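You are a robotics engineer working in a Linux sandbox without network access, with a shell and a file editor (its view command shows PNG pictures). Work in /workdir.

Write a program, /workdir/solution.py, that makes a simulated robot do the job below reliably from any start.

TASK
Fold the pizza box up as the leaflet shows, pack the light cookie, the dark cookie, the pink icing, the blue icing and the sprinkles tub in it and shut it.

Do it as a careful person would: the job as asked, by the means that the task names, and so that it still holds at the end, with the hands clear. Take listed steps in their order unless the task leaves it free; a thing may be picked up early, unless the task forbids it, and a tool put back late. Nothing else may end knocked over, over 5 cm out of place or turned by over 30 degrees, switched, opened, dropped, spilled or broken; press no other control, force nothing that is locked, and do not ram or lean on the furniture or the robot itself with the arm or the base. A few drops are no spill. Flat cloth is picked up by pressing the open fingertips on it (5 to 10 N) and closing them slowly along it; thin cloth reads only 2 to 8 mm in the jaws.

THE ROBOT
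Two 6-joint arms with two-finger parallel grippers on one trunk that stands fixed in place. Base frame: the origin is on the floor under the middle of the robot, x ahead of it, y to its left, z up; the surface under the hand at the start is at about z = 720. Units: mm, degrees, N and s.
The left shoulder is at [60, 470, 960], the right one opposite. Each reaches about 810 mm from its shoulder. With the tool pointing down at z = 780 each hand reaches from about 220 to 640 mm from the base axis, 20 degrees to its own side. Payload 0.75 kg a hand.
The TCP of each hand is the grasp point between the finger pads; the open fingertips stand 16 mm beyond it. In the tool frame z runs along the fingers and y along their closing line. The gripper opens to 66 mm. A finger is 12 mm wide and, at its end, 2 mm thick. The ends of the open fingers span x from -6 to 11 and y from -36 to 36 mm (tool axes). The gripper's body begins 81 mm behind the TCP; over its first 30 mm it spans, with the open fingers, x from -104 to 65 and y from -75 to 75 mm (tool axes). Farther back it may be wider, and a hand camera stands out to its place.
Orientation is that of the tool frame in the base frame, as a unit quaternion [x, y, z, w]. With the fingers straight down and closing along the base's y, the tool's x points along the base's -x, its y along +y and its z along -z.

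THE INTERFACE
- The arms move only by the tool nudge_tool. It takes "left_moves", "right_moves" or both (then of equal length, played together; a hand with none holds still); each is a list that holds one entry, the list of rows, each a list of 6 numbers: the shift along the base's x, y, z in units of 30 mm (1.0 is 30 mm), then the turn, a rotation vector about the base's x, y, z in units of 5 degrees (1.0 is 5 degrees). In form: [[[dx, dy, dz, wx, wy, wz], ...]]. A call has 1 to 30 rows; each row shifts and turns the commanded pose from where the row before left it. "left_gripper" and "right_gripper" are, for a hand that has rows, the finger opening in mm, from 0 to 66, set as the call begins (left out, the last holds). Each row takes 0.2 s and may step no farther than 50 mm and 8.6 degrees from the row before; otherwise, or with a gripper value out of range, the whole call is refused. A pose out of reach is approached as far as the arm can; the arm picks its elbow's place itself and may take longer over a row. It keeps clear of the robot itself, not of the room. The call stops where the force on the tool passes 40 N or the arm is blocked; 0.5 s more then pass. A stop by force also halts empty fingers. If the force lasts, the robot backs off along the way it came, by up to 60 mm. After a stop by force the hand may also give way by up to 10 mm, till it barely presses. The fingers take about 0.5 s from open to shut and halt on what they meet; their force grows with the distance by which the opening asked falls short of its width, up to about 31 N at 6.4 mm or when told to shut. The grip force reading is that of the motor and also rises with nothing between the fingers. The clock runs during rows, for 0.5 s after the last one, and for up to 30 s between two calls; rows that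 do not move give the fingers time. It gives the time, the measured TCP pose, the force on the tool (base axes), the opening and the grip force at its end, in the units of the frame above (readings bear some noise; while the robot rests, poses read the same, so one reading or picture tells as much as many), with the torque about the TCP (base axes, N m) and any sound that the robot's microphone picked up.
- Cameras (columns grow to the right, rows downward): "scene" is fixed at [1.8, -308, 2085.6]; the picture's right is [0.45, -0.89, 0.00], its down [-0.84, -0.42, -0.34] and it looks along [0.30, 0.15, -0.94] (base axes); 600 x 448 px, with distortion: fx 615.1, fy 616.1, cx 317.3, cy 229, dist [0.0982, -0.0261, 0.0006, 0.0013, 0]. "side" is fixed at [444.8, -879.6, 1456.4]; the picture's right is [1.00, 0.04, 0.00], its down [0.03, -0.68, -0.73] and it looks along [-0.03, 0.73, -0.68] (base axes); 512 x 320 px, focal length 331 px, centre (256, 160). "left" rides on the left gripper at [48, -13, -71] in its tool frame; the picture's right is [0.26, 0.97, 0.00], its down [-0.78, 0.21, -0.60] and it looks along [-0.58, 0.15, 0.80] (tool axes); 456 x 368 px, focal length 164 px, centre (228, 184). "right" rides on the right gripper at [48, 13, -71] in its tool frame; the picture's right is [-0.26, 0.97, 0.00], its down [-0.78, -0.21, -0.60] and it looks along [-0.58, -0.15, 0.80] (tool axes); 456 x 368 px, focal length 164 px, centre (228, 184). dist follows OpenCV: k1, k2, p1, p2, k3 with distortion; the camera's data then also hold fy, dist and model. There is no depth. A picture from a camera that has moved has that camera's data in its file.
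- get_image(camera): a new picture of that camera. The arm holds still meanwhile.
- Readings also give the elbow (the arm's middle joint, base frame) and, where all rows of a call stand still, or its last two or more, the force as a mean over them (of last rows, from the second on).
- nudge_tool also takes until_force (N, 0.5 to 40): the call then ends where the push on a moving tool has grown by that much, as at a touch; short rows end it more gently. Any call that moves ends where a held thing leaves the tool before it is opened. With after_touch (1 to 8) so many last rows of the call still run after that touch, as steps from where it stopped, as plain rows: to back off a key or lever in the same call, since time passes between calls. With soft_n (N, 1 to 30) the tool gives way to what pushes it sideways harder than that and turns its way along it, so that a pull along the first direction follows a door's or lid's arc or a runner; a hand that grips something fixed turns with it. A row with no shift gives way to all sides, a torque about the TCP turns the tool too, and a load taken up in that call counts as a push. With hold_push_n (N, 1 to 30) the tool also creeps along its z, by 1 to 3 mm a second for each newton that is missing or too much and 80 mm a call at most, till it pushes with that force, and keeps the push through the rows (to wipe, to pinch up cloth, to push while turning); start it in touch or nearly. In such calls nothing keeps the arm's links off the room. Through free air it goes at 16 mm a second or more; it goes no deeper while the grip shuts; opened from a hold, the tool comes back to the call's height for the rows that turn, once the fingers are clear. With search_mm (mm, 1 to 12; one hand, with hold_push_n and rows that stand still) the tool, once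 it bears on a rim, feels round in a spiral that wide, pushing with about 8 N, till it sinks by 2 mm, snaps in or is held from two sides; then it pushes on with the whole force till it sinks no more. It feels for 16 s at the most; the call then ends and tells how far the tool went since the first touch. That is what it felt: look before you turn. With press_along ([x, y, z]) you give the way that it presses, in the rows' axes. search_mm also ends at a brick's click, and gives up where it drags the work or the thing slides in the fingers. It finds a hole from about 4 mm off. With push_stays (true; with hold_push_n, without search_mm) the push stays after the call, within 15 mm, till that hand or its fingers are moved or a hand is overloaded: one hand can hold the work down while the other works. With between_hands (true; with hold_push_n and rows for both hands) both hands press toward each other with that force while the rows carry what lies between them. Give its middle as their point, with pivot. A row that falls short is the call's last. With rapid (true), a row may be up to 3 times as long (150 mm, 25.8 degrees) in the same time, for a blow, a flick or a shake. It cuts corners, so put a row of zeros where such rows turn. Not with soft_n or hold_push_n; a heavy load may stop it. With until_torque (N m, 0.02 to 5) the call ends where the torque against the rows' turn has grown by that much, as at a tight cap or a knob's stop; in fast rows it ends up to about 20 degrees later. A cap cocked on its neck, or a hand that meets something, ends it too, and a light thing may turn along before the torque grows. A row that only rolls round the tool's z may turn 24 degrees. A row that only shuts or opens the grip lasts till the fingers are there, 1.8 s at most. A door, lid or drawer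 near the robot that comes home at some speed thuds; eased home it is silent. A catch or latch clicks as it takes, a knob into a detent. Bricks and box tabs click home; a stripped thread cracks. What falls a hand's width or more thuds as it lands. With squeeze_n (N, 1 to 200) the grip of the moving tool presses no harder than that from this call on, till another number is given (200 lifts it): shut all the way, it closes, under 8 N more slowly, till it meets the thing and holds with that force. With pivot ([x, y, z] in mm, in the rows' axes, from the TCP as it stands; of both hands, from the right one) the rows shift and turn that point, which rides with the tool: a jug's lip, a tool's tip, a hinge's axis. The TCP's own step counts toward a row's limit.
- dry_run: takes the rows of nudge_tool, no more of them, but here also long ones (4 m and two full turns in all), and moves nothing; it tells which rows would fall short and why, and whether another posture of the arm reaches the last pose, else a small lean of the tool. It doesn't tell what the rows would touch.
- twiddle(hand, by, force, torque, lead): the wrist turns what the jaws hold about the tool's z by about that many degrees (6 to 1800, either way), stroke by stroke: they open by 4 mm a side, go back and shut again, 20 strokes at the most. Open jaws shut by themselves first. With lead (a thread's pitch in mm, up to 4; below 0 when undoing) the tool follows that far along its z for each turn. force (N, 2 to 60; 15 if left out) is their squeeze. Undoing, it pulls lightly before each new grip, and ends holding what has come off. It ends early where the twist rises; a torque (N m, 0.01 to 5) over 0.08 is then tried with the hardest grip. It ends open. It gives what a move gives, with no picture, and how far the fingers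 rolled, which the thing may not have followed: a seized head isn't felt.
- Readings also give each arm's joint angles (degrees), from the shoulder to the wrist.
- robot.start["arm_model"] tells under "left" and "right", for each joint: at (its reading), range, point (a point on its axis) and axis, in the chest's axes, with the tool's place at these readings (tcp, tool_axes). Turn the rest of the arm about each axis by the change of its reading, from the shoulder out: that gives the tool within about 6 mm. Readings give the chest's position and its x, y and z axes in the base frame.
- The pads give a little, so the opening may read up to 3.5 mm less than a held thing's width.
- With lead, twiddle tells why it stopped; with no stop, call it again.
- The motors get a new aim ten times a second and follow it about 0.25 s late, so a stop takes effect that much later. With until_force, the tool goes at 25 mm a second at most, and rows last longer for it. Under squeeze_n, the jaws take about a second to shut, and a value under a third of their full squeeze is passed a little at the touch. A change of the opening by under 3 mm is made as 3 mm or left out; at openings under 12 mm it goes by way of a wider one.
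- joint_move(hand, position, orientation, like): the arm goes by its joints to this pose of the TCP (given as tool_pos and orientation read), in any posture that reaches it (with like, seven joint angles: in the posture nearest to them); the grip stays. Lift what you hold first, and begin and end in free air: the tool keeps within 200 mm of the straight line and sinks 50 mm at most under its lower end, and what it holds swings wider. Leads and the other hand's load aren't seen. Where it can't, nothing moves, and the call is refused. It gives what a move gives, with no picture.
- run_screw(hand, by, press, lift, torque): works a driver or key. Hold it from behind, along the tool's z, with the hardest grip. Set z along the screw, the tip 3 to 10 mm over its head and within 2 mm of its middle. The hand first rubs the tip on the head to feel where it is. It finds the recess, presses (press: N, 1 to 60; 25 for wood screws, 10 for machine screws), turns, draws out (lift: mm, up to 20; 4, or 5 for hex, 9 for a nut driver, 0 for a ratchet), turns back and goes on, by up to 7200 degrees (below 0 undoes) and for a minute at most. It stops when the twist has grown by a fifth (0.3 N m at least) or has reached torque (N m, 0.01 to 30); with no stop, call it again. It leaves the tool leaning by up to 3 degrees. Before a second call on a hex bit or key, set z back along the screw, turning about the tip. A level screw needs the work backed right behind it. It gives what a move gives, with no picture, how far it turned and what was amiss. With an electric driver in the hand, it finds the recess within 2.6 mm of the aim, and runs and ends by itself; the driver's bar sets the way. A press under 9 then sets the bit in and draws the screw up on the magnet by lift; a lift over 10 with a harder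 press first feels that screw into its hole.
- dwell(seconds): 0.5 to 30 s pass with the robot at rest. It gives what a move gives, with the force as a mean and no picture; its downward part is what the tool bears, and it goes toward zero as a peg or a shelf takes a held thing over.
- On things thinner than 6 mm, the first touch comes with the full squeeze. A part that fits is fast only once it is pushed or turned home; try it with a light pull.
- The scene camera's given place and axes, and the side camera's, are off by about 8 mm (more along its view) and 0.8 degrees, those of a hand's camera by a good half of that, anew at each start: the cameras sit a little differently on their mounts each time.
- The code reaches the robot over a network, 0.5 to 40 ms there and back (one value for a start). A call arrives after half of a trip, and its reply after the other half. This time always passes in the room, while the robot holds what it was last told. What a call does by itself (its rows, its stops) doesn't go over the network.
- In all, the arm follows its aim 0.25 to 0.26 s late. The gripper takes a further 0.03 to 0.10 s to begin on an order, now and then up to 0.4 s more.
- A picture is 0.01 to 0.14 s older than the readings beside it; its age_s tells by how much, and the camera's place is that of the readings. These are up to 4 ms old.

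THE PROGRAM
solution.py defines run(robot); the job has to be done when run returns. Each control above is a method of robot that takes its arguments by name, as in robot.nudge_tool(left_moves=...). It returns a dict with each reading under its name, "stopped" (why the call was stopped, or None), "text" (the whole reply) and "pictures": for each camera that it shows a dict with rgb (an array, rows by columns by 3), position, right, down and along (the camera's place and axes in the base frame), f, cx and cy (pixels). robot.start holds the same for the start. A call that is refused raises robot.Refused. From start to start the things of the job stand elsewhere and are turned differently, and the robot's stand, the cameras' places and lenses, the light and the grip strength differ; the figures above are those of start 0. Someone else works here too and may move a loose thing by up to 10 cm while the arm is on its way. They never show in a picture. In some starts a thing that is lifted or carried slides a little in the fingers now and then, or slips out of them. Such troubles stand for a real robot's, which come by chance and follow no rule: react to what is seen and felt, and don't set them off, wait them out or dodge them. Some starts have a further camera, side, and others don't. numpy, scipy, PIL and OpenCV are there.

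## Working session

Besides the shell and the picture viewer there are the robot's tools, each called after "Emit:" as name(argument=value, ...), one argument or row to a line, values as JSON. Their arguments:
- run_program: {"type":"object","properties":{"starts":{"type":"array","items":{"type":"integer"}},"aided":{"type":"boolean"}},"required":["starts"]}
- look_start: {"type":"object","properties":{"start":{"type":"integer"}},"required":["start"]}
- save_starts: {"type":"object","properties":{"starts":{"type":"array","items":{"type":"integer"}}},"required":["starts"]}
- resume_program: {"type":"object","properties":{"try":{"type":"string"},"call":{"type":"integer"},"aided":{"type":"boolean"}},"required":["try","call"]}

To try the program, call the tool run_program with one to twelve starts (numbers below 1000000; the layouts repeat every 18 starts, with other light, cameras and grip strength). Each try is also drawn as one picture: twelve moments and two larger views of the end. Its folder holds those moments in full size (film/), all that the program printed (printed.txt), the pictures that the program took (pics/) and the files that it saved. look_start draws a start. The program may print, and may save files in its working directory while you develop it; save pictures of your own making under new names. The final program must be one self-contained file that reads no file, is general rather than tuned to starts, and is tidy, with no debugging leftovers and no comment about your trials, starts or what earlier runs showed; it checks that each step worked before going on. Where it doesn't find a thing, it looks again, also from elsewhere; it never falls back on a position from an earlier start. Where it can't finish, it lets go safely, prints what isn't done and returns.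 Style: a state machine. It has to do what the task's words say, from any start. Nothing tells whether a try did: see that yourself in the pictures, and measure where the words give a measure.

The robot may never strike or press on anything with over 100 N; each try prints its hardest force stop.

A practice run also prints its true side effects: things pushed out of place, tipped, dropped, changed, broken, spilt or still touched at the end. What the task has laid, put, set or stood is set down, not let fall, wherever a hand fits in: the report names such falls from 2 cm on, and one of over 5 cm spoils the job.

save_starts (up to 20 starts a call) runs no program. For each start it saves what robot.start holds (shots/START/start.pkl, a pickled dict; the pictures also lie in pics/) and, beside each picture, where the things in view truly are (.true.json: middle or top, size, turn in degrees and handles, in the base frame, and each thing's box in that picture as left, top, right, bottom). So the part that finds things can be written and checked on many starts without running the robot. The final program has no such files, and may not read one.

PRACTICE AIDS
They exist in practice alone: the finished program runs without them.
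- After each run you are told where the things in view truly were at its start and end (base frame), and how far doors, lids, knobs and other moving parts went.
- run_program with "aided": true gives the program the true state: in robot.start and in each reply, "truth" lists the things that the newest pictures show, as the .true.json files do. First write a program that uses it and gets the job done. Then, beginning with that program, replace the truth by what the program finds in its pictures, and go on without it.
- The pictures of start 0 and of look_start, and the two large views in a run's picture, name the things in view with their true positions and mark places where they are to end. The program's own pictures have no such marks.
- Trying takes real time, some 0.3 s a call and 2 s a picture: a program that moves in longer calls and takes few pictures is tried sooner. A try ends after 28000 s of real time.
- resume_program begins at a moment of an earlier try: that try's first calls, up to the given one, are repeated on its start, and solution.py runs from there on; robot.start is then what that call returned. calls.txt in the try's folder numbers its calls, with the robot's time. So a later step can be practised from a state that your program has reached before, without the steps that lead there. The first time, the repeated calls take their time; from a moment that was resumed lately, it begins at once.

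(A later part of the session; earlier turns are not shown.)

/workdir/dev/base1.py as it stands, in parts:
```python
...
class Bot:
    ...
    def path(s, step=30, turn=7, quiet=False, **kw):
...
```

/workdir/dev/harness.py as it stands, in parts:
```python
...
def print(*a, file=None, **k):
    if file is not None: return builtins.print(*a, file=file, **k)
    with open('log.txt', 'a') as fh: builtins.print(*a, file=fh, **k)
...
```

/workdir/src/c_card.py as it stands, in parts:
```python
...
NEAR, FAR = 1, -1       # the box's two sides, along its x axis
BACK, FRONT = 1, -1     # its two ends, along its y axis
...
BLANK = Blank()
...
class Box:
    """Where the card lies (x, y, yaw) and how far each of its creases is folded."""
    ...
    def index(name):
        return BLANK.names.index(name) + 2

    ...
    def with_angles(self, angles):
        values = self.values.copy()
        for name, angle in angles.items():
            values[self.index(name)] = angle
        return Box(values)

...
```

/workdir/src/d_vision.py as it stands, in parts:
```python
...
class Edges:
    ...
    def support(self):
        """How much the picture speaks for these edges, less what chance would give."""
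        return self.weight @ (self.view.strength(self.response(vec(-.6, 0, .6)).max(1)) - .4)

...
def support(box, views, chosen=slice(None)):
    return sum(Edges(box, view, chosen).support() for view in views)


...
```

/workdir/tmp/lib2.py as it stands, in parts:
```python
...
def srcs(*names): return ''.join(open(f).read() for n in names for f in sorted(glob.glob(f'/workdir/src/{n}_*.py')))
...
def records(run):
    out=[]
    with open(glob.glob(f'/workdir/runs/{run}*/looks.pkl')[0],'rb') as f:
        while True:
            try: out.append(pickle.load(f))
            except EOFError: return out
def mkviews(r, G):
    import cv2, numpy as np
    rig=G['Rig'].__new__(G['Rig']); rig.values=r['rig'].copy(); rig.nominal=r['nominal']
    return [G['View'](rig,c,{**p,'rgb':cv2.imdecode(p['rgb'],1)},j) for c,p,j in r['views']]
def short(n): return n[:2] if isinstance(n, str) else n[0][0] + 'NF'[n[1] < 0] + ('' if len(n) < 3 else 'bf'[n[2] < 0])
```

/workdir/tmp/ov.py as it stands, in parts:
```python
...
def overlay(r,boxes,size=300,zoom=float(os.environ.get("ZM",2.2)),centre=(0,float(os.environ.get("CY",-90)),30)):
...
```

```bash
cd /workdir && cat tmp/lib.py; echo ------; cat tmp/lib2.py; echo -----; cat tmp/ov.py | head -40
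```

```text
import numpy as np, pickle
from scipy.spatial.transform import Rotation as Rot
np.set_printoptions(suppress=True, precision=1, linewidth=220)
A = lambda *a: np.array(a, float)
X, Y, Z = np.eye(3)
def rv(*v): return Rot.from_rotvec(np.radians(np.ravel(v))).as_matrix()
def logv(R): return np.degrees(Rot.from_matrix(R).as_rotvec())
def unit(v): return v / np.linalg.norm(v)
SH = {'left': A(60, 470, 960), 'right': A(60, -470, 960)}
def Rx(a): c,s=np.cos(np.radians(a)),np.sin(np.radians(a)); return np.array([[1,0,0],[0,c,-s],[0,s,c]])
def Ry(a): c,s=np.cos(np.radians(a)),np.sin(np.radians(a)); return np.array([[c,0,s],[0,1,0],[-s,0,c]])
def Rz(a): c,s=np.cos(np.radians(a)),np.sin(np.radians(a)); return np.array([[c,-s,0],[s,c,0],[0,0,1]])
TM=np.array([[0,0,1],[0,1,0],[-1,0,0.]])
DOWN = np.diag([-1., 1., -1.])
def joints(h,r):
    return ik(h, A(*r[h+'_tool_pos']), Rot.from_quat(r[h+'_orientation']).as_matrix())
def fk(h,q,full=False):
    R1=Rz(q[0]); R2=R1@Ry(q[1]); e=SH[h]+R2@A(59.62,0,299.98); R3=R2@Ry(q[2]-90); w=e+R3@A(300,0,0); R4=R3@Rx(q[3]); R5=R4@Ry(q[4]); R6=R5@Rx(q[5])
    p=w+199.8*R6[:,0]
    if full: return p,R6@TM,[SH[h],SH[h],e,w,w,w],[R1[:,2],R2[:,1],R3[:,1],R4[:,0],R5[:,1],R6[:,0]]
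    return p,R6@TM
def grav(h,q):
    p,R,O,ax=fk(h,q,True); g=A(0,0,-9.81)/1000
    ms=[(1,0.8,(O[1]*0.3+O[2]*0.7)),(2,0.8,O[2]*0.65+O[3]*0.35),(3,0.32,O[2]*0.15+O[3]*0.85),(4,0.41,O[3]+50*ax[5]),(5,0.45,O[3]+110*ax[5]-12*R[:,0])]
    return A(*[sum(np.cross(c-O[j],m*g)@ax[j] for k,m,c in ms if k>=j) for j in range(6)])
def jac(h,q,at):
    p,R,O,ax=fk(h,q,True)
    return np.array([np.cross(ax[j],at-O[j]) for j in range(6)]).T/1000
def ik(h, p, R):
    w = p - 199.8 * R[:, 2] - SH[h]
    q1 = np.degrees(np.arctan2(w[1], w[0])); r = np.hypot(w[0], w[1]); d = np.hypot(r, w[2])
    a, b = 305.85, 300.
    if d > a + b: return None
    el = np.arctan2(w[2], r) + np.arccos((a * a + d * d - b * b) / (2 * a * d))
    q2 = 90 - np.degrees(el) - 11.24
    pitch = -np.degrees(np.arctan2(w[2] - a * np.sin(el), r - a * np.cos(el)))
    M = (Rz(q1) @ Ry(pitch)).T @ R @ TM.T
    q4, q5, q6 = np.degrees([np.arctan2(M[1, 0], -M[2, 0]), np.arccos(np.clip(M[0, 0], -1, 1)), np.arctan2(M[0, 1], M[0, 2])])
    return A(q1, q2, pitch + 90 - q2, q4, q5, q6)
LO, HI = A(-170, -100, 5, -170, 12, -172), A(170, 67, 170, 170, 123, 172)
HULL = A((4, 33, 16, 20), (4, -33, 16, 20), (0, 70, -90, 22), (0, -70, -90, 22), (-90, 0, -95, 35), (55, 0, -85, 32), (0, 0, -130, 45), (0, 0, -200, 40))
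def margin(h, p, R):
    q = ik(h, p, R)
    if q is None: return -99
    x, y, z = (p + HULL[:, :3] @ R.T).T
    beam = np.hypot(np.maximum(x - 150, 0), np.maximum(z - 833, 0)) - 30
    base = np.hypot(x - 60, y - SH[h][1]) - 110
    trunk = np.hypot(np.maximum(x - 120, 0), np.maximum(abs(y) - 80, 0)) - 30
    return min((q - LO).min(), (HI - q).min(), (np.array([beam, base, trunk]) - HULL[:, 3]).min() / 2)
SAG = A(0, .15, .13, .45, .45, 0)
GIVE = A(.35, .1, .11, .35, .5, 2.)
class Arm:
    def __init__(s, robot, h, off=np.zeros(6)):
        s.r, s.h, s.off, s.last = robot, h, A(*off), robot.start
        s.way = np.zeros(6); s.q = joints(h, s.last); s.push = np.zeros(3); s.trim = np.zeros(6)
        s.cmd = fk(h, s.feed(s.q, s.way, s.push)); s.gap = s.last[h + '_finger_gap']; s.log = []
    def feed(s, q, way, push):
        g = grav(s.h, q); p, R = fk(s.h, q)
        return q - SAG * g + A(.18, .45 + .085 * abs(g[1]), .55, .22, .3, .25) * way + GIVE * (push @ jac(s.h, q, p + 16 * R[:, 2])) + s.trim
    def pose(s): return fk(s.h, joints(s.h, s.last) + s.off)
    def aim(s): return fk(s.h, s.q + s.off)
    def tip(s, side=0):
        p, R = s.pose(); return p + R @ A(4, side * s.last[s.h + '_finger_gap'] / 2, 16)
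    def solve(s, p, R):
        assert margin(s.h, p, R) > -3, (p, ik(s.h, p, R))
        return ik(s.h, p, R) - s.off
    def jump(s, p, R):
        q = s.solve(p, R); s.way = np.sign(q - s.q); s.q = q; s.push = np.zeros(3); s.trim[:] = 0
        s.cmd = fk(s.h, s.feed(q, s.way, s.push))
        s.last = s.r.joint_move(hand=s.h, position=s.cmd[0].tolist(), orientation=Rot.from_matrix(s.cmd[1]).as_quat().tolist())
    def rows(s, qs, pushes):
        out = []
        for q, f in zip(qs, pushes):
            s.way = np.clip(s.way + (q - s.q) / .05, -1, 1); s.q = q; s.push = f
            p, R = fk(s.h, s.feed(q, s.way, f))
            d, w = p - s.cmd[0], logv(R @ s.cmd[1].T)
            n = int(max(np.linalg.norm(d) / 49, np.linalg.norm(w) / 8.5)) + 1
            out += [np.r_[d / 30 / n, w / 5 / n].tolist()] * n; s.cmd = (p, R)
        return out
    def send(s, rows, grip=None, **kw):
        if grip is not None: kw[s.h + '_gripper'] = s.gap = grip
        for k in range(0, len(rows), 30):
            s.last = s.r.nudge_tool(**kw, **{s.h + '_moves': [rows[k:k + 30]]})
            if s.last['stopped'] or 'short' in s.last['text']: print('STOP', s.last["stopped"] or s.last["text"][-520:-200])
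            if s.last['stopped']:
                s.q = joints(s.h, s.last); s.cmd = fk(s.h, s.q); break
        return s.last
    def follow(s, poses, push=None, **kw):
        f = s.push if push is None else A(*push); n = len(poses)
        return s.send(s.rows([s.solve(*P) for P in poses], [s.push + (f - s.push) * (k + 1) / n for k in range(n)]), **kw)
    def line(s, p, R=None, step=25, turn=6, about=A(4, 0, 16), **kw):
        p0, R0 = s.aim(); R = R0 if R is None else R; w = logv(R @ R0.T); a, b = p0 + R0 @ about, p + R @ about
        n = int(max(np.linalg.norm(b - a) / step, np.linalg.norm(w) / turn)) + 1
        ts = list(np.arange(1, n + 1) / n)
        if n > 1: ts[-1:] = [1 - .35 / n, 1 - .08 / n, 1]
        return s.follow([(a + (b - a) * t - rv(w * t) @ R0 @ about, rv(w * t) @ R0) for t in ts], **kw)
    def shift(s, d, **kw): return s.line(s.aim()[0] + d, **kw)
    def grip(s, g, n=1, **kw): return s.send([[0.] * 6] * n, grip=g, **kw)
    def settle(s, tol=.12, tries=3):
        for k in range(tries):
            e = s.q - joints(s.h, s.last); on = abs(e) > tol * A(1, 1, 1, 2, 2, 4)
            if not on.any(): break
            s.trim += np.where(on & (np.sign(e) == np.sign(s.way)), .8 * e, 0); s.way = np.where(on, np.sign(e), s.way)
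            s.send(s.rows([s.q], [s.push]))
    def show(s, tag=''):
        p, R = s.pose(); p0, R0 = s.aim(); r = s.last; h = s.h
        print(r['clock'], tag, h[0], s.tip(), 'e', p + 16 * R[:, 2] - p0 - 16 * R0[:, 2], 'F', np.round(r[h + '_ft_force']), 'g', r[h + '_finger_gap'], r[h + '_finger_force'], r.get('sound') or '', boxtext(r))
    def pic(s, *cams):
        for c in cams: s.log.append((s.last, s.r.get_image(camera=c)))
def truth(r): return {t['name']: t for t in r.get('truth', [])}
def boxtext(r):
    T = truth(r)
    if 'pizza box' not in T: return ''
    b = T['pizza box']
    return f"| {b['centre']} {b['yaw']} t{b['tilt']} " + ' '.join(f"{''.join(w[0] for w in n[10:].split())}={t['now']}" for n, t in T.items() if 'now' in t and abs(t['now']) > 0.5)
def boxpose(r):
    b = truth(r)['pizza box']; return A(b['centre'][0], b['centre'][1], 720), Rz(b['yaw'])
def tool(y, z):
    z = unit(z); y = unit(y - z * (y @ z)); return np.c_[np.cross(y, z), y, z]
def at(p, R, y=0): return p - R @ A(4, y, 16), R
OFF13 = {'right': [-0.71,-0.61,0.51,2.88,-0.52,1.05], 'left': [1.8,-1.27,1.65,-4.29,-0.07,-1.84]}
def cs(a): return np.cos(np.radians(a)), np.sin(np.radians(a))
class Hinge:
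    """o: point on the axis, u: direction of the unfolded flap, n: direction it folds toward."""
    def __init__(s, o, u, n): s.o, s.u, s.n = o, u, n; s.e = np.cross(u, n)
    def pt(s, a, h): return s.o + a * s.u + h * s.n
    def ray(s, th): c, sn = cs(th); return c * s.u + sn * s.n
    def hand(s, p, lean, side=0, flip=1):
        """lean > 0: the hand's body leans inward."""
        R = tool(flip * s.ray(lean), -s.ray(90 + lean))
        return at(p, rv(s.ray(lean) * side) @ R)
def best(h, plan, options):
    sc = [(min(min(margin(h, *P) for P in plan(*o)), 22) - 1e-2 * k, k) for k, o in enumerate(options)]
    m, k = max(sc); print('   option', options[k], round(m, 1)); return options[k]
class Job:
    def __init__(s, robot):
        _hear(robot); s.a = Arm(robot, 'right', OFF13['right']); s.b = Arm(robot, 'left', OFF13['left']); s.dz = 2.8; s.T = {}
    def look(s):
        s.a.pic('scene', 'side'); s.T.update(truth(s.a.log[-2][1])); s.T.update(truth(s.a.log[-1][1]))
        T = truth(s.a.log[-2][1]) | truth(s.a.log[-1][1])
        m = {'right side': (91.5, 0), 'left side': (-91.5, 0), 'front wall': (0, -96.5), 'back wall': (0, 96.5)}
        pa = [(0, 0)] + [v for k, v in m.items() if 'pizza box ' + k in T]; pb = [T['pizza box']['centre'][:2]] + [T['pizza box ' + k]['pivot'][:2] for k in m if 'pizza box ' + k in T]
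        pa, pb = np.array(pa), np.array(pb); H = (pa - pa.mean(0)).T @ (pb - pb.mean(0))
        s.yaw = np.degrees(np.arctan2(H[0, 1] - H[1, 0], H[0, 0] + H[1, 1])) % 360; s.B = Rz(s.yaw)
        s.c = np.r_[pb.mean(0) - s.B[:2, :2] @ pa.mean(0), 720 + s.dz]
    def ang(s, n): return s.T['pizza box ' + n]['now']
    def P(s, *v): return s.c + s.B @ A(*v)
    def goto(s, P, up=70, arm=None):
        a = arm or s.a
        a.jump(P[0] + up * Z, P[1])
    def side(s, sg, y): return Hinge(s.P(sg * 91.5, y, 1.5), sg * s.B[:, 0], Z)
    def pinch(s, H, flip, side=10):
        a = s.a; a.grip(56, squeeze_n=200)
        def P(t, h, x=21): return H.hand(H.pt(x, h), t, side, flip)
        s.goto(P(-2, 0))
        for t in (-2, -1, -3):
            a.line(*P(t, 6), push=0 * Z); a.settle()
            a.line(*P(t, 0), push=-7 * Z)
            a.grip(34, 5, squeeze_n=12); a.show('pinch')
            if 40 < a.last['right_finger_gap'] < 44: break
            a.grip(56, 2, squeeze_n=200)
        a.line(*P(0, -1.5, 23)); a.grip(0, 3, squeeze_n=200); a.show('pinched')
    def carry(s, c, yaw):
        a = s.a; p, R = a.aim(); c0, y0 = s.c.copy(), s.yaw; c = np.r_[c, c0[2]]
        n = int(max(np.linalg.norm(c - c0) / 15, abs(yaw - y0) / 3)) + 2
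        a.follow([(c0 + (c - c0) * t + Rz((yaw - y0) * t) @ (p - c0), Rz((yaw - y0) * t) @ R) for t in np.arange(1, n + 1) / n], push=0 * Z)
        s.c, s.yaw, s.B = c, yaw, Rz(yaw); a.show('carried')
    def fetch(s, c, yaw):
        a = s.a; s.look()
        def plan(sg, flip):
            H = s.side(sg, 116); p, R = H.hand(H.pt(22, 0), 0, 0, flip); D = Rz(yaw - s.yaw)
            return [(p, R), (np.r_[c, s.c[2]] + D @ (p - s.c), D @ R)] + ([(A(0, 0, 0), R)] if p[0] < 270 else [])
        sg, flip = best('right', plan, [(-1, 1), (-1, -1), (1, 1), (1, -1)])
        s.pinch(s.side(sg, 116), flip); a.shift(1 * Z, push=0 * Z); s.carry(c, yaw)
        a.grip(47, 3, squeeze_n=200); a.shift(60 * Z)
    def hold(s, t=8): s.a.last = s.a.r.dwell(seconds=t)
    def raise_side(s, sg, y=-118):
        a = s.a; s.look(); H = s.side(sg, y)
        def P(t, side, flip, a=23): return H.hand(H.o + a * H.ray(t) - 1.0 * H.ray(90 + t), t, side, flip)
        side, flip = best('right', lambda b, f: [P(t, b, f) for t in range(0, 47, 3)], [(b, f) for b in (10, -10) for f in (1, -1)])
        s.pinch(H, flip, side)
        for k in range(3):
            if k: a.grip(0, 4, squeeze_n=200 if k == 1 else 12)
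            a.follow([P(t, side, flip) for t in range(4, 47, 3)], push=-2 * Z); s.hold(); a.show('46')
            a.grip(47, 2, squeeze_n=200)
            a.follow([P(t, side, flip, 25) for t in range(42, -1, -6)], push=-3 * Z)
        a.show('back'); a.shift(70 * Z, push=0 * Z); a.show('up')
    def stand_side(s, sg, over, l0=-12):
        a = s.a; s.look(); H = s.side(sg, 0); d = 27
        def plan(side, flip): return [H.hand(H.o + 6 * H.u + d * H.ray(90 + t), t, side, flip) for t in np.linspace(l0, over, 14)]
        side, flip = best('right', plan, [(b, f) for b in (0, 12, -12, 22, -22) for f in (1, -1)])
        Ps = plan(side, flip); a.grip(60, squeeze_n=200)
        P0 = H.hand(H.pt(12, 14), l0, side, flip)
        s.goto(P0); a.line(*P0)
        a.grip(30, 2); a.show('30'); a.line(*Ps[0], grip=0); a.grip(0, 2); a.show('shut'); a.grip(7, 2); a.grip(0, 2)
        a.follow(Ps[1:], push=-2 * Z); s.hold(10); a.show('over'); a.pic('right', 'side')
        a.follow(Ps[::-1][:-2], push=0 * Z)
        a.grip(30, 3); a.shift(80 * Z); a.show('up')
    def ear(s, sg, sy, top=145, bias=0, push=13):
        a = s.a; s.look(); o = s.P(sg * 91.5, sy * 93.3, 0); H = Hinge(o, sy * s.B[:, 1], -sg * s.B[:, 0])
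        def P(t, flip, z=20):
            p = o + 38 * H.ray(t) + z * Z; R = tool(flip * H.ray(90 + t), -Z)
            to = unit((s.c - p) * A(1, 1, 0))
            return at(p, rv(np.cross(Z, to) * bias) @ R)
        flip, = best('right', lambda f: [P(t, f) for t in range(0, top + 1, 10)], [(1,), (-1,)])
        a.grip(30); s.goto(P(0, flip)); a.line(*P(0, flip)); a.grip(0, 3)
        a.follow([P(0, flip)], push=-push * Z)
        a.follow([P(t, flip) for t in np.linspace(0, top, 26)]); a.show(top)
        s.hold()
        a.follow([P(t, flip) for t in np.linspace(top, 85, 9)]); a.grip(30, 2); a.shift(70 * Z, push=0 * Z); a.show('up')
    def move_box(s, c, yaw, sg=-1):
        a = s.a; s.look(); H = s.side(sg, 0)
        def plan(f):
            p, R = H.hand(H.pt(1, 18), 0, 0, f); D = Rz(yaw - s.yaw)
            return [(p, R), (np.r_[c, s.c[2]] + D @ (p - s.c), D @ R)]
        f, = best('right', plan, [(1,), (-1,)]); P = plan(f)[0]
        a.grip(30); s.goto(P); a.line(*P); a.grip(0, 3); a.shift(2 * Z); s.carry(c, yaw); a.grip(30, 2); a.shift(70 * Z)
    def end(s, sy, x=0): return Hinge(s.P(x, sy * 96.5, 1.5), sy * s.B[:, 1], Z)
    def tip_over(s, sy, top=50, x=53):
        a = s.a; s.look(); H = s.end(sy, x)
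        def P(t, f): return H.hand(H.o - 3.2 * H.ray(t) + 19 * H.ray(90 + t), t, 0, f)
        f, = best('right', lambda f: [P(-t, f) for t in range(0, top + 1, 5)], [(1,), (-1,)])
        a.grip(30); s.goto(P(0, f)); a.line(*P(0, f)); a.grip(0, 3); a.follow([P(0, f)], push=-9 * Z)
        a.follow([P(-t, f) for t in np.linspace(0, top, 14)]); s.hold(); a.show('tipped'); a.pic('side', 'scene')
        a.follow([P(-t, f) for t in np.linspace(top, 0, 14)]); a.grip(20, 2); a.shift(80 * Z, push=0 * Z); a.show('up')
    def front1(s):
        a = s.a; s.look(); H = s.end(-1)
        def plan(b, f):
            p, R = H.hand(H.pt(29, 19), -55, b, f); back = 75 * H.ray(27) + 75 * (R[:, 2] @ H.e) * -H.e
            return [(p + back + 30 * Z, R), (p + back, R), (p, R)] + [H.hand(H.o + 33 * H.ray(90 + t), t, b, f) for t in np.linspace(-55, 0, 14)]
        Ps = plan(*best('right', plan, [(b, f) for b in (0, 12, -12, 22, -22, 30, -30) for f in (1, -1)]))
        a.grip(40); a.jump(*Ps[0]); a.line(*Ps[1]); a.pic('side'); a.line(*Ps[2]); a.show('under'); a.pic('side')
        a.grip(0, 3); a.show('shut')
        a.follow(Ps[3:], push=-3 * Z); s.hold(); a.show('front up'); a.pic('side')
        a.follow(Ps[:6:-1], push=0 * Z); a.grip(20, 2); a.show('free'); a.shift(-80 * a.aim()[1][:, 2]); a.show('out')
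    def chain(s, H, th, fold, r, off=0):
        return H.o + 48.2 * H.ray(th) + 6.6 * H.ray(th + fold / 2) + r * H.ray(th + fold) + off * H.ray(th + fold - 90)
    def front2(s, r=32, over=15, last=150):
        a = s.a; s.look(); H = s.end(-1); t0 = s.ang('front wall')
        def plan(b, f):
            P0 = H.hand(s.chain(H, t0, 0, r), t0 - 90, b, f)
            one = [H.hand(s.chain(H, t0 + (90 - t0) * u, 65 * u, r) - over * u * H.u, (t0 - 90) * (1 - u) + 65 * u, b, f) for u in np.linspace(0, 1, 28)]
            return [(P0[0] - 45 * P0[1][:, 2], P0[1])] + one
        b, f = best('right', plan, [(b, f) for b in (0, 12, -12, 22, -22, 30, -30) for f in (1, -1)]); Ps = plan(b, f)
        a.grip(34); a.jump(*Ps[0]); a.line(*Ps[1]); a.grip(0, 3); a.show('shut')
        a.follow(Ps[2:8], push=-9 * Z); a.show('a'); a.follow(Ps[8:18]); a.show('b'); a.follow(Ps[18:]); a.show('c'); a.pic('side', 'right')
        def O(fold, lean, gap):
            p, R = H.hand(s.chain(H, 90, fold, r, 1.5) - over * H.u, lean, b, f); return p - f * R[:, 1] * gap / 2, R
        for fold, lean, gap in ((75, 60, 10), (88, 55, 17), (100, 48, 24), (112, 40, 30), (125, 30, 30), (138, 22, 30), (last, 15, 30)):
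            a.line(*O(fold, lean, gap), grip=gap, turn=3, push=-6 * Z); a.show(fold); a.pic('right')
        s.hold(); a.show('held'); a.pic('side')
        a.follow([O(fo, 15, 30) for fo in np.linspace(last, 90, 7)], push=0 * Z); a.shift(50 * Z); a.show('up'); a.pic('side', 'right')
    def chain3(s, H, th, f2, f3, r, off=0):
        return H.o + 48.2 * H.ray(th) + 6.6 * H.ray(th + f2) + r * H.ray(th + f2 + f3) + off * H.ray(th + f2 + f3 - 90)
    def front3(s, r=38):
        a = s.a; s.look(); H = s.end(-1); t0 = A(s.ang('front wall'), s.ang('wall top'), s.ang('inner wall'))
        def I(t, lean, gap, b, f, dr=0):
            p, R = H.hand(s.chain3(H, *t, r + dr, 1.5), lean, b, f); return p + f * R[:, 1] * gap / 2, R
        def plan(b, f): return [I(t0 + (A(90, 95, 15) - t0) * u, -20 + 15 * u, 64, b, f, 3 * (1 - u)) for u in np.linspace(0, 1, 16)] + [I(A(90, 90, 90), 0, 10, b, f)]
        b, f = best('right', plan, [(b, f) for b in (0, 12, -12) for f in (1, -1)]); Ps = plan(b, f)
        a.grip(64); a.jump(Ps[0][0] + 45 * Z + 8 * H.u, Ps[0][1]); a.line(*Ps[0]); a.show('touch')
        a.follow(Ps[1:6], push=-5 * Z); a.show('a'); a.follow(Ps[6:11]); a.show('b'); a.follow(Ps[11:-1]); a.show('c'); a.pic('right')
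        for f3 in (20, 32, 44, 55, 66, 78, 90):
            t = A(90, 92, f3); gap = (H.o - s.chain3(H, *t, r, 1.5)) @ H.u + 1.5
            a.line(*I(t, 0, gap, b, f), grip=gap, push=-4 * Z); a.show(f3); a.pic('right')
        a.grip(0, 3); a.show('shut'); print(a.last['text'][-300:]); a.pic('right')
        a.grip(22, 2); a.show('open'); a.shift(70 * Z, push=0 * Z); a.show('up'); a.pic('right', 'side')
    def lidhinge(s, sg, sl, sy=250):
        L = s.B @ Rx(sl); o = s.P(0, 96.5, 1.5)
        return Hinge(o + L @ A(sg * 86.6, sy - 96.5, 0), sg * L[:, 0], L[:, 2]) if sg else Hinge(o + L @ A(0, 230.5, 0), L[:, 1], L[:, 2])
    def lidflap(s, sg, top=147, r=22, rest=85):
        a = s.a; s.look(); s0 = s.ang('back wall'); w0 = 33 if sg else 8
        def P(sl, w, b, f, back=0, r=r):
            H = s.lidhinge(sg, sl); p, R = H.hand(H.o + r * H.ray(w), w - 90, b, f); return p - back * R[:, 2], R
        def plan(b, f):
            H = s.lidhinge(sg, s0); p, R = H.hand(H.o + r * H.ray(w0 / 3), w0 - 90, b, f)
            return [(p - 50 * R[:, 2] + 25 * Z, R), (p - 40 * R[:, 2], R), (p, R)] + [P(s0 * (1 - u), w0 + (90 - w0) * u, b, f) for u in np.linspace(0, 1, 12)] + [P(0, w, b, f) for w in np.linspace(90, top, 13)[1:]]
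        b, f = best('right', plan, [(b, f) for b in (0, 12, -12, 22, -22) for f in (1, -1)]); Ps = plan(b, f)
        a.grip(56); a.jump(*Ps[0]); a.line(*Ps[1]); a.line(*Ps[2]); a.show('at'); a.line(*Ps[3], grip=0); a.grip(0, 2); a.show('shut'); a.grip(7, 2); a.grip(0, 2); a.show('again')
        a.follow(Ps[4:15]); a.show('90'); a.pic('side')
        a.follow(Ps[15:], push=-3 * Z); s.hold(10); a.show('over'); a.pic('side')
        a.follow([P(0, w, b, f) for w in np.linspace(top, rest, 10)] + [P(sl, rest, b, f) for sl in np.linspace(0, s0, 6)], push=0 * Z); a.show('back')
        a.grip(36, 2); a.shift(-60 * a.aim()[1][:, 2]); a.show('out')
------
import sys, json, glob, pickle, time
def srcs(*names): return ''.join(open(f).read() for n in names for f in sorted(glob.glob(f'/workdir/src/{n}_*.py')))
def loadpic(f):
    import cv2
    d=json.load(open(f.replace('.png','.json'))); d['rgb']=cv2.imread(f)[:,:,::-1].copy(); return d
def records(run):
    out=[]
    with open(glob.glob(f'/workdir/runs/{run}*/looks.pkl')[0],'rb') as f:
        while True:
            try: out.append(pickle.load(f))
            except EOFError: return out
def mkviews(r, G):
    import cv2, numpy as np
    rig=G['Rig'].__new__(G['Rig']); rig.values=r['rig'].copy(); rig.nominal=r['nominal']
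    return [G['View'](rig,c,{**p,'rgb':cv2.imdecode(p['rgb'],1)},j) for c,p,j in r['views']]
def short(n): return n[:2] if isinstance(n, str) else n[0][0] + 'NF'[n[1] < 0] + ('' if len(n) < 3 else 'bf'[n[2] < 0])
-----
from lib2 import *
import os
exec(srcs('a','b','c','d'))
def overlay(r,boxes,size=300,zoom=float(os.environ.get("ZM",2.2)),centre=(0,float(os.environ.get("CY",-90)),30)):
    V=mkviews(r,globals()); row=[]
    for v in V:
        c=v.project(Box(r['truth']).at(*centre)); z=zoom*(1.9 if v.camera=='scene' else 1)
        M=np.array([[z,0,size/2-z*c[0]],[0,z,size/2-z*c[1]]])
        im=cv2.warpAffine(v.rgb,M,(size,size),flags=cv2.INTER_CUBIC)[:,:,::-1].copy()
        for b,col in zip(boxes,((0,160,0),(0,0,255))):
            if b is None: continue
            for p in Edges(Box(b),v).pixel: cv2.circle(im,tuple(np.round(M[:,:2]@p+M[:,2]).astype(int)),1,col,-1)
        row.append(im)
    return np.hstack(row)
if __name__=='__main__':
    rows=[]
    for a in sys.argv[1:]:
        run,c=a.split('#'); r=[x for x in records(run) if x['calls']==int(c) and x['kind']=='look'][0]
        rows+=[overlay(r,[None]),overlay(r,[r['truth'],r['got']])]
    cv2.imwrite('ov.png',np.vstack(rows))
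```

```bash
cd /workdir/tmp && cat > s1.py <<'E'
from lib2 import *
exec(srcs('a','b','c','d'))
np.set_printoptions(suppress=True,precision=1,linewidth=200)
for run in ('099_start22','099_start35'):
    for r in records(run):
        if r['kind']=='look' and ('ear',NEAR,FRONT) in r['names']:
            print(run,r['calls'],r['got'][:3]-r['truth'][:3],[(short(n),round(Box(r['truth'])[n]),round(Box(r['got'])[n])) for n in r['names']])
            V=mkviews(r,globals())
            for nm,b in (('truth',Box(r['truth'])),('got',Box(r['got']))):
                print(nm,[round(support(b,[v]),1) for v in V])
            b=Box(r['got'])
            car=BLANK.carries[BLANK.names.index(('side',NEAR))][BLANK.part]
            for a in range(78,100,2):
                print(a,[round(support(b.with_angles({('side',NEAR):a}),[v],car),1) for v in V])
E
python3 s1.py
```

```text
099_start22 217 [-0.1  0.7  0. ] [('sN', 84, 95), ('eNf', -1, -1), ('eNb', -1, 1)]
truth [np.float64(68.3), np.float64(81.0), np.float64(89.6)]
got [np.float64(76.3), np.float64(82.3), np.float64(87.4)]
78 [np.float64(-2.7), np.float64(-8.8), np.float64(13.1)]
80 [np.float64(-2.9), np.float64(-2.8), np.float64(16.6)]
82 [np.float64(3.7), np.float64(11.0), np.float64(-9.0)]
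84 [np.float64(9.3), np.float64(26.5), np.float64(-9.9)]
86 [np.float64(10.1), np.float64(24.2), np.float64(-5.4)]
88 [np.float64(0.3), np.float64(-10.2), np.float64(-7.3)]
90 [np.float64(-13.3), np.float64(-14.3), np.float64(-7.7)]
92 [np.float64(-2.7), np.float64(14.2), np.float64(-8.0)]
94 [np.float64(18.4), np.float64(27.3), np.float64(-9.1)]
96 [np.float64(12.6), np.float64(16.6), np.float64(-12.6)]
98 [np.float64(-17.6), np.float64(-15.4), np.float64(-13.4)]
099_start35 203 [-1.  -1.2 -0. ] [('sN', 85, 96), ('eNf', -6, -8), ('eNb', -5, -6)]
truth [np.float64(77.0), np.float64(75.1), np.float64(103.3)]
got [np.float64(91.1), np.float64(84.6), np.float64(101.7)]
78 [np.float64(0.7), np.float64(-7.4), np.float64(-1.3)]
80 [np.float64(0.7), np.float64(-5.2), np.float64(-2.4)]
82 [np.float64(1.7), np.float64(0.5), np.float64(-2.0)]
84 [np.float64(7.5), np.float64(7.6), np.float64(-5.0)]
86 [np.float64(8.3), np.float64(4.3), np.float64(-16.7)]
88 [np.float64(4.0), np.float64(5.4), np.float64(-19.1)]
90 [np.float64(-7.8), np.float64(-9.5), np.float64(-19.0)]
92 [np.float64(-2.5), np.float64(-13.6), np.float64(-19.2)]
94 [np.float64(15.7), np.float64(6.1), np.float64(-19.2)]
96 [np.float64(12.2), np.float64(26.3), np.float64(-19.3)]
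98 [np.float64(-5.3), np.float64(18.6), np.float64(-19.3)]
```

```bash
cd /workdir/tmp && cat > s2.py <<'E'
from lib2 import *
import ov, cv2, numpy as np
rows=[]
for run,c in (('099_start22',217),('099_start35',203)):
    r=[x for x in records(run) if x['calls']==c and x['kind']=='look'][0]
    rows+=[ov.overlay(r,[None],size=400,zoom=2.0,centre=(80,0,30)),ov.overlay(r,[r['truth'],r['got']],size=400,zoom=2.0,centre=(80,0,30))]
cv2.imwrite('ov.png',np.vstack(rows))
E
python3 s2.py
```

```text
(no output)
```

View /workdir/tmp/ov.png

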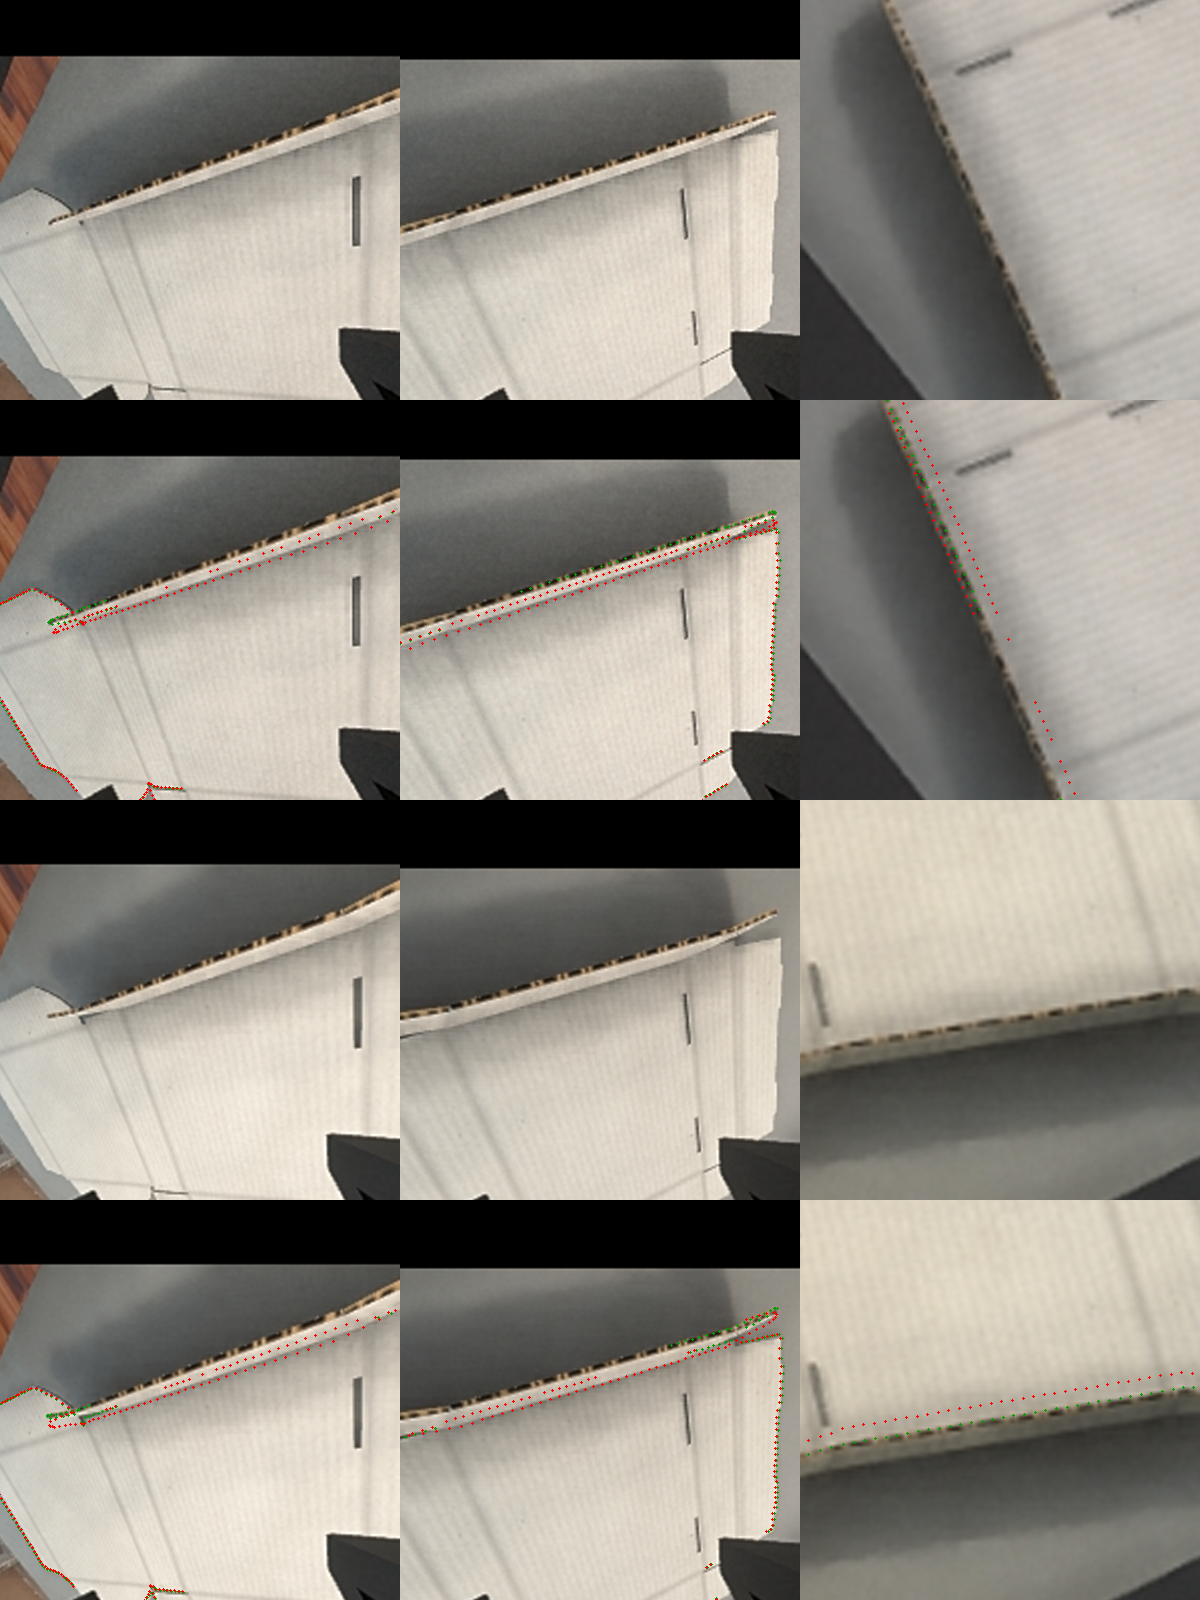

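```bash
cd /workdir/tmp && cat ed.py && cat > s3.py <<'E'
from lib2 import *
exec(srcs('a','b','c','d'))
import os
mx=[]
for d in sorted(glob.glob('/workdir/runs/0[6-9]*')):
    if not os.path.exists(d+'/looks.pkl'): continue
    try: R=records(os.path.basename(d))
    except Exception as e: continue
    t=[(Box(r['truth'])['side',NEAR],Box(r['truth'])['side',FAR],r['state']) for r in R if r['truth'] is not None and len(r['truth'])==3+len(BLANK.names)-1]
    for st in ('sides','ears','front_wall','packing'):
        q=[max(a,b) for a,b,s in t if s==st]
        if q: mx.append((st,max(q)))
for st in ('sides','ears','front_wall','packing'):
    print(st,np.round(np.percentile([v for s,v in mx if s==st],[0,10,50,90,100]),1),len([1 for s,v in mx if s==st]))
E
timeout 500 python3 s3.py
```

```text
def sub(p,a,b,n=1):
    p='/workdir/'+p; s=open(p).read(); assert a in s,(p,a); open(p,'w').write(s.replace(a,b) if n==0 else s.replace(a,b,n))
def between(p,a,b,new):
    p='/workdir/'+p; s=open(p).read(); i=s.index(a); j=s.index(b,i) if b else len(s); open(p,'w').write(s[:i]+new+s[j:])
sides [ 0.   0.1 86.2 86.8 87.1] 38
ears [83.3 84.6 87.  87.2 87.4] 23
front_wall [83.2 85.6 88.8 89.2 89.5] 15
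packing [89.4 89.4 90.1 90.8 90.8] 4
```

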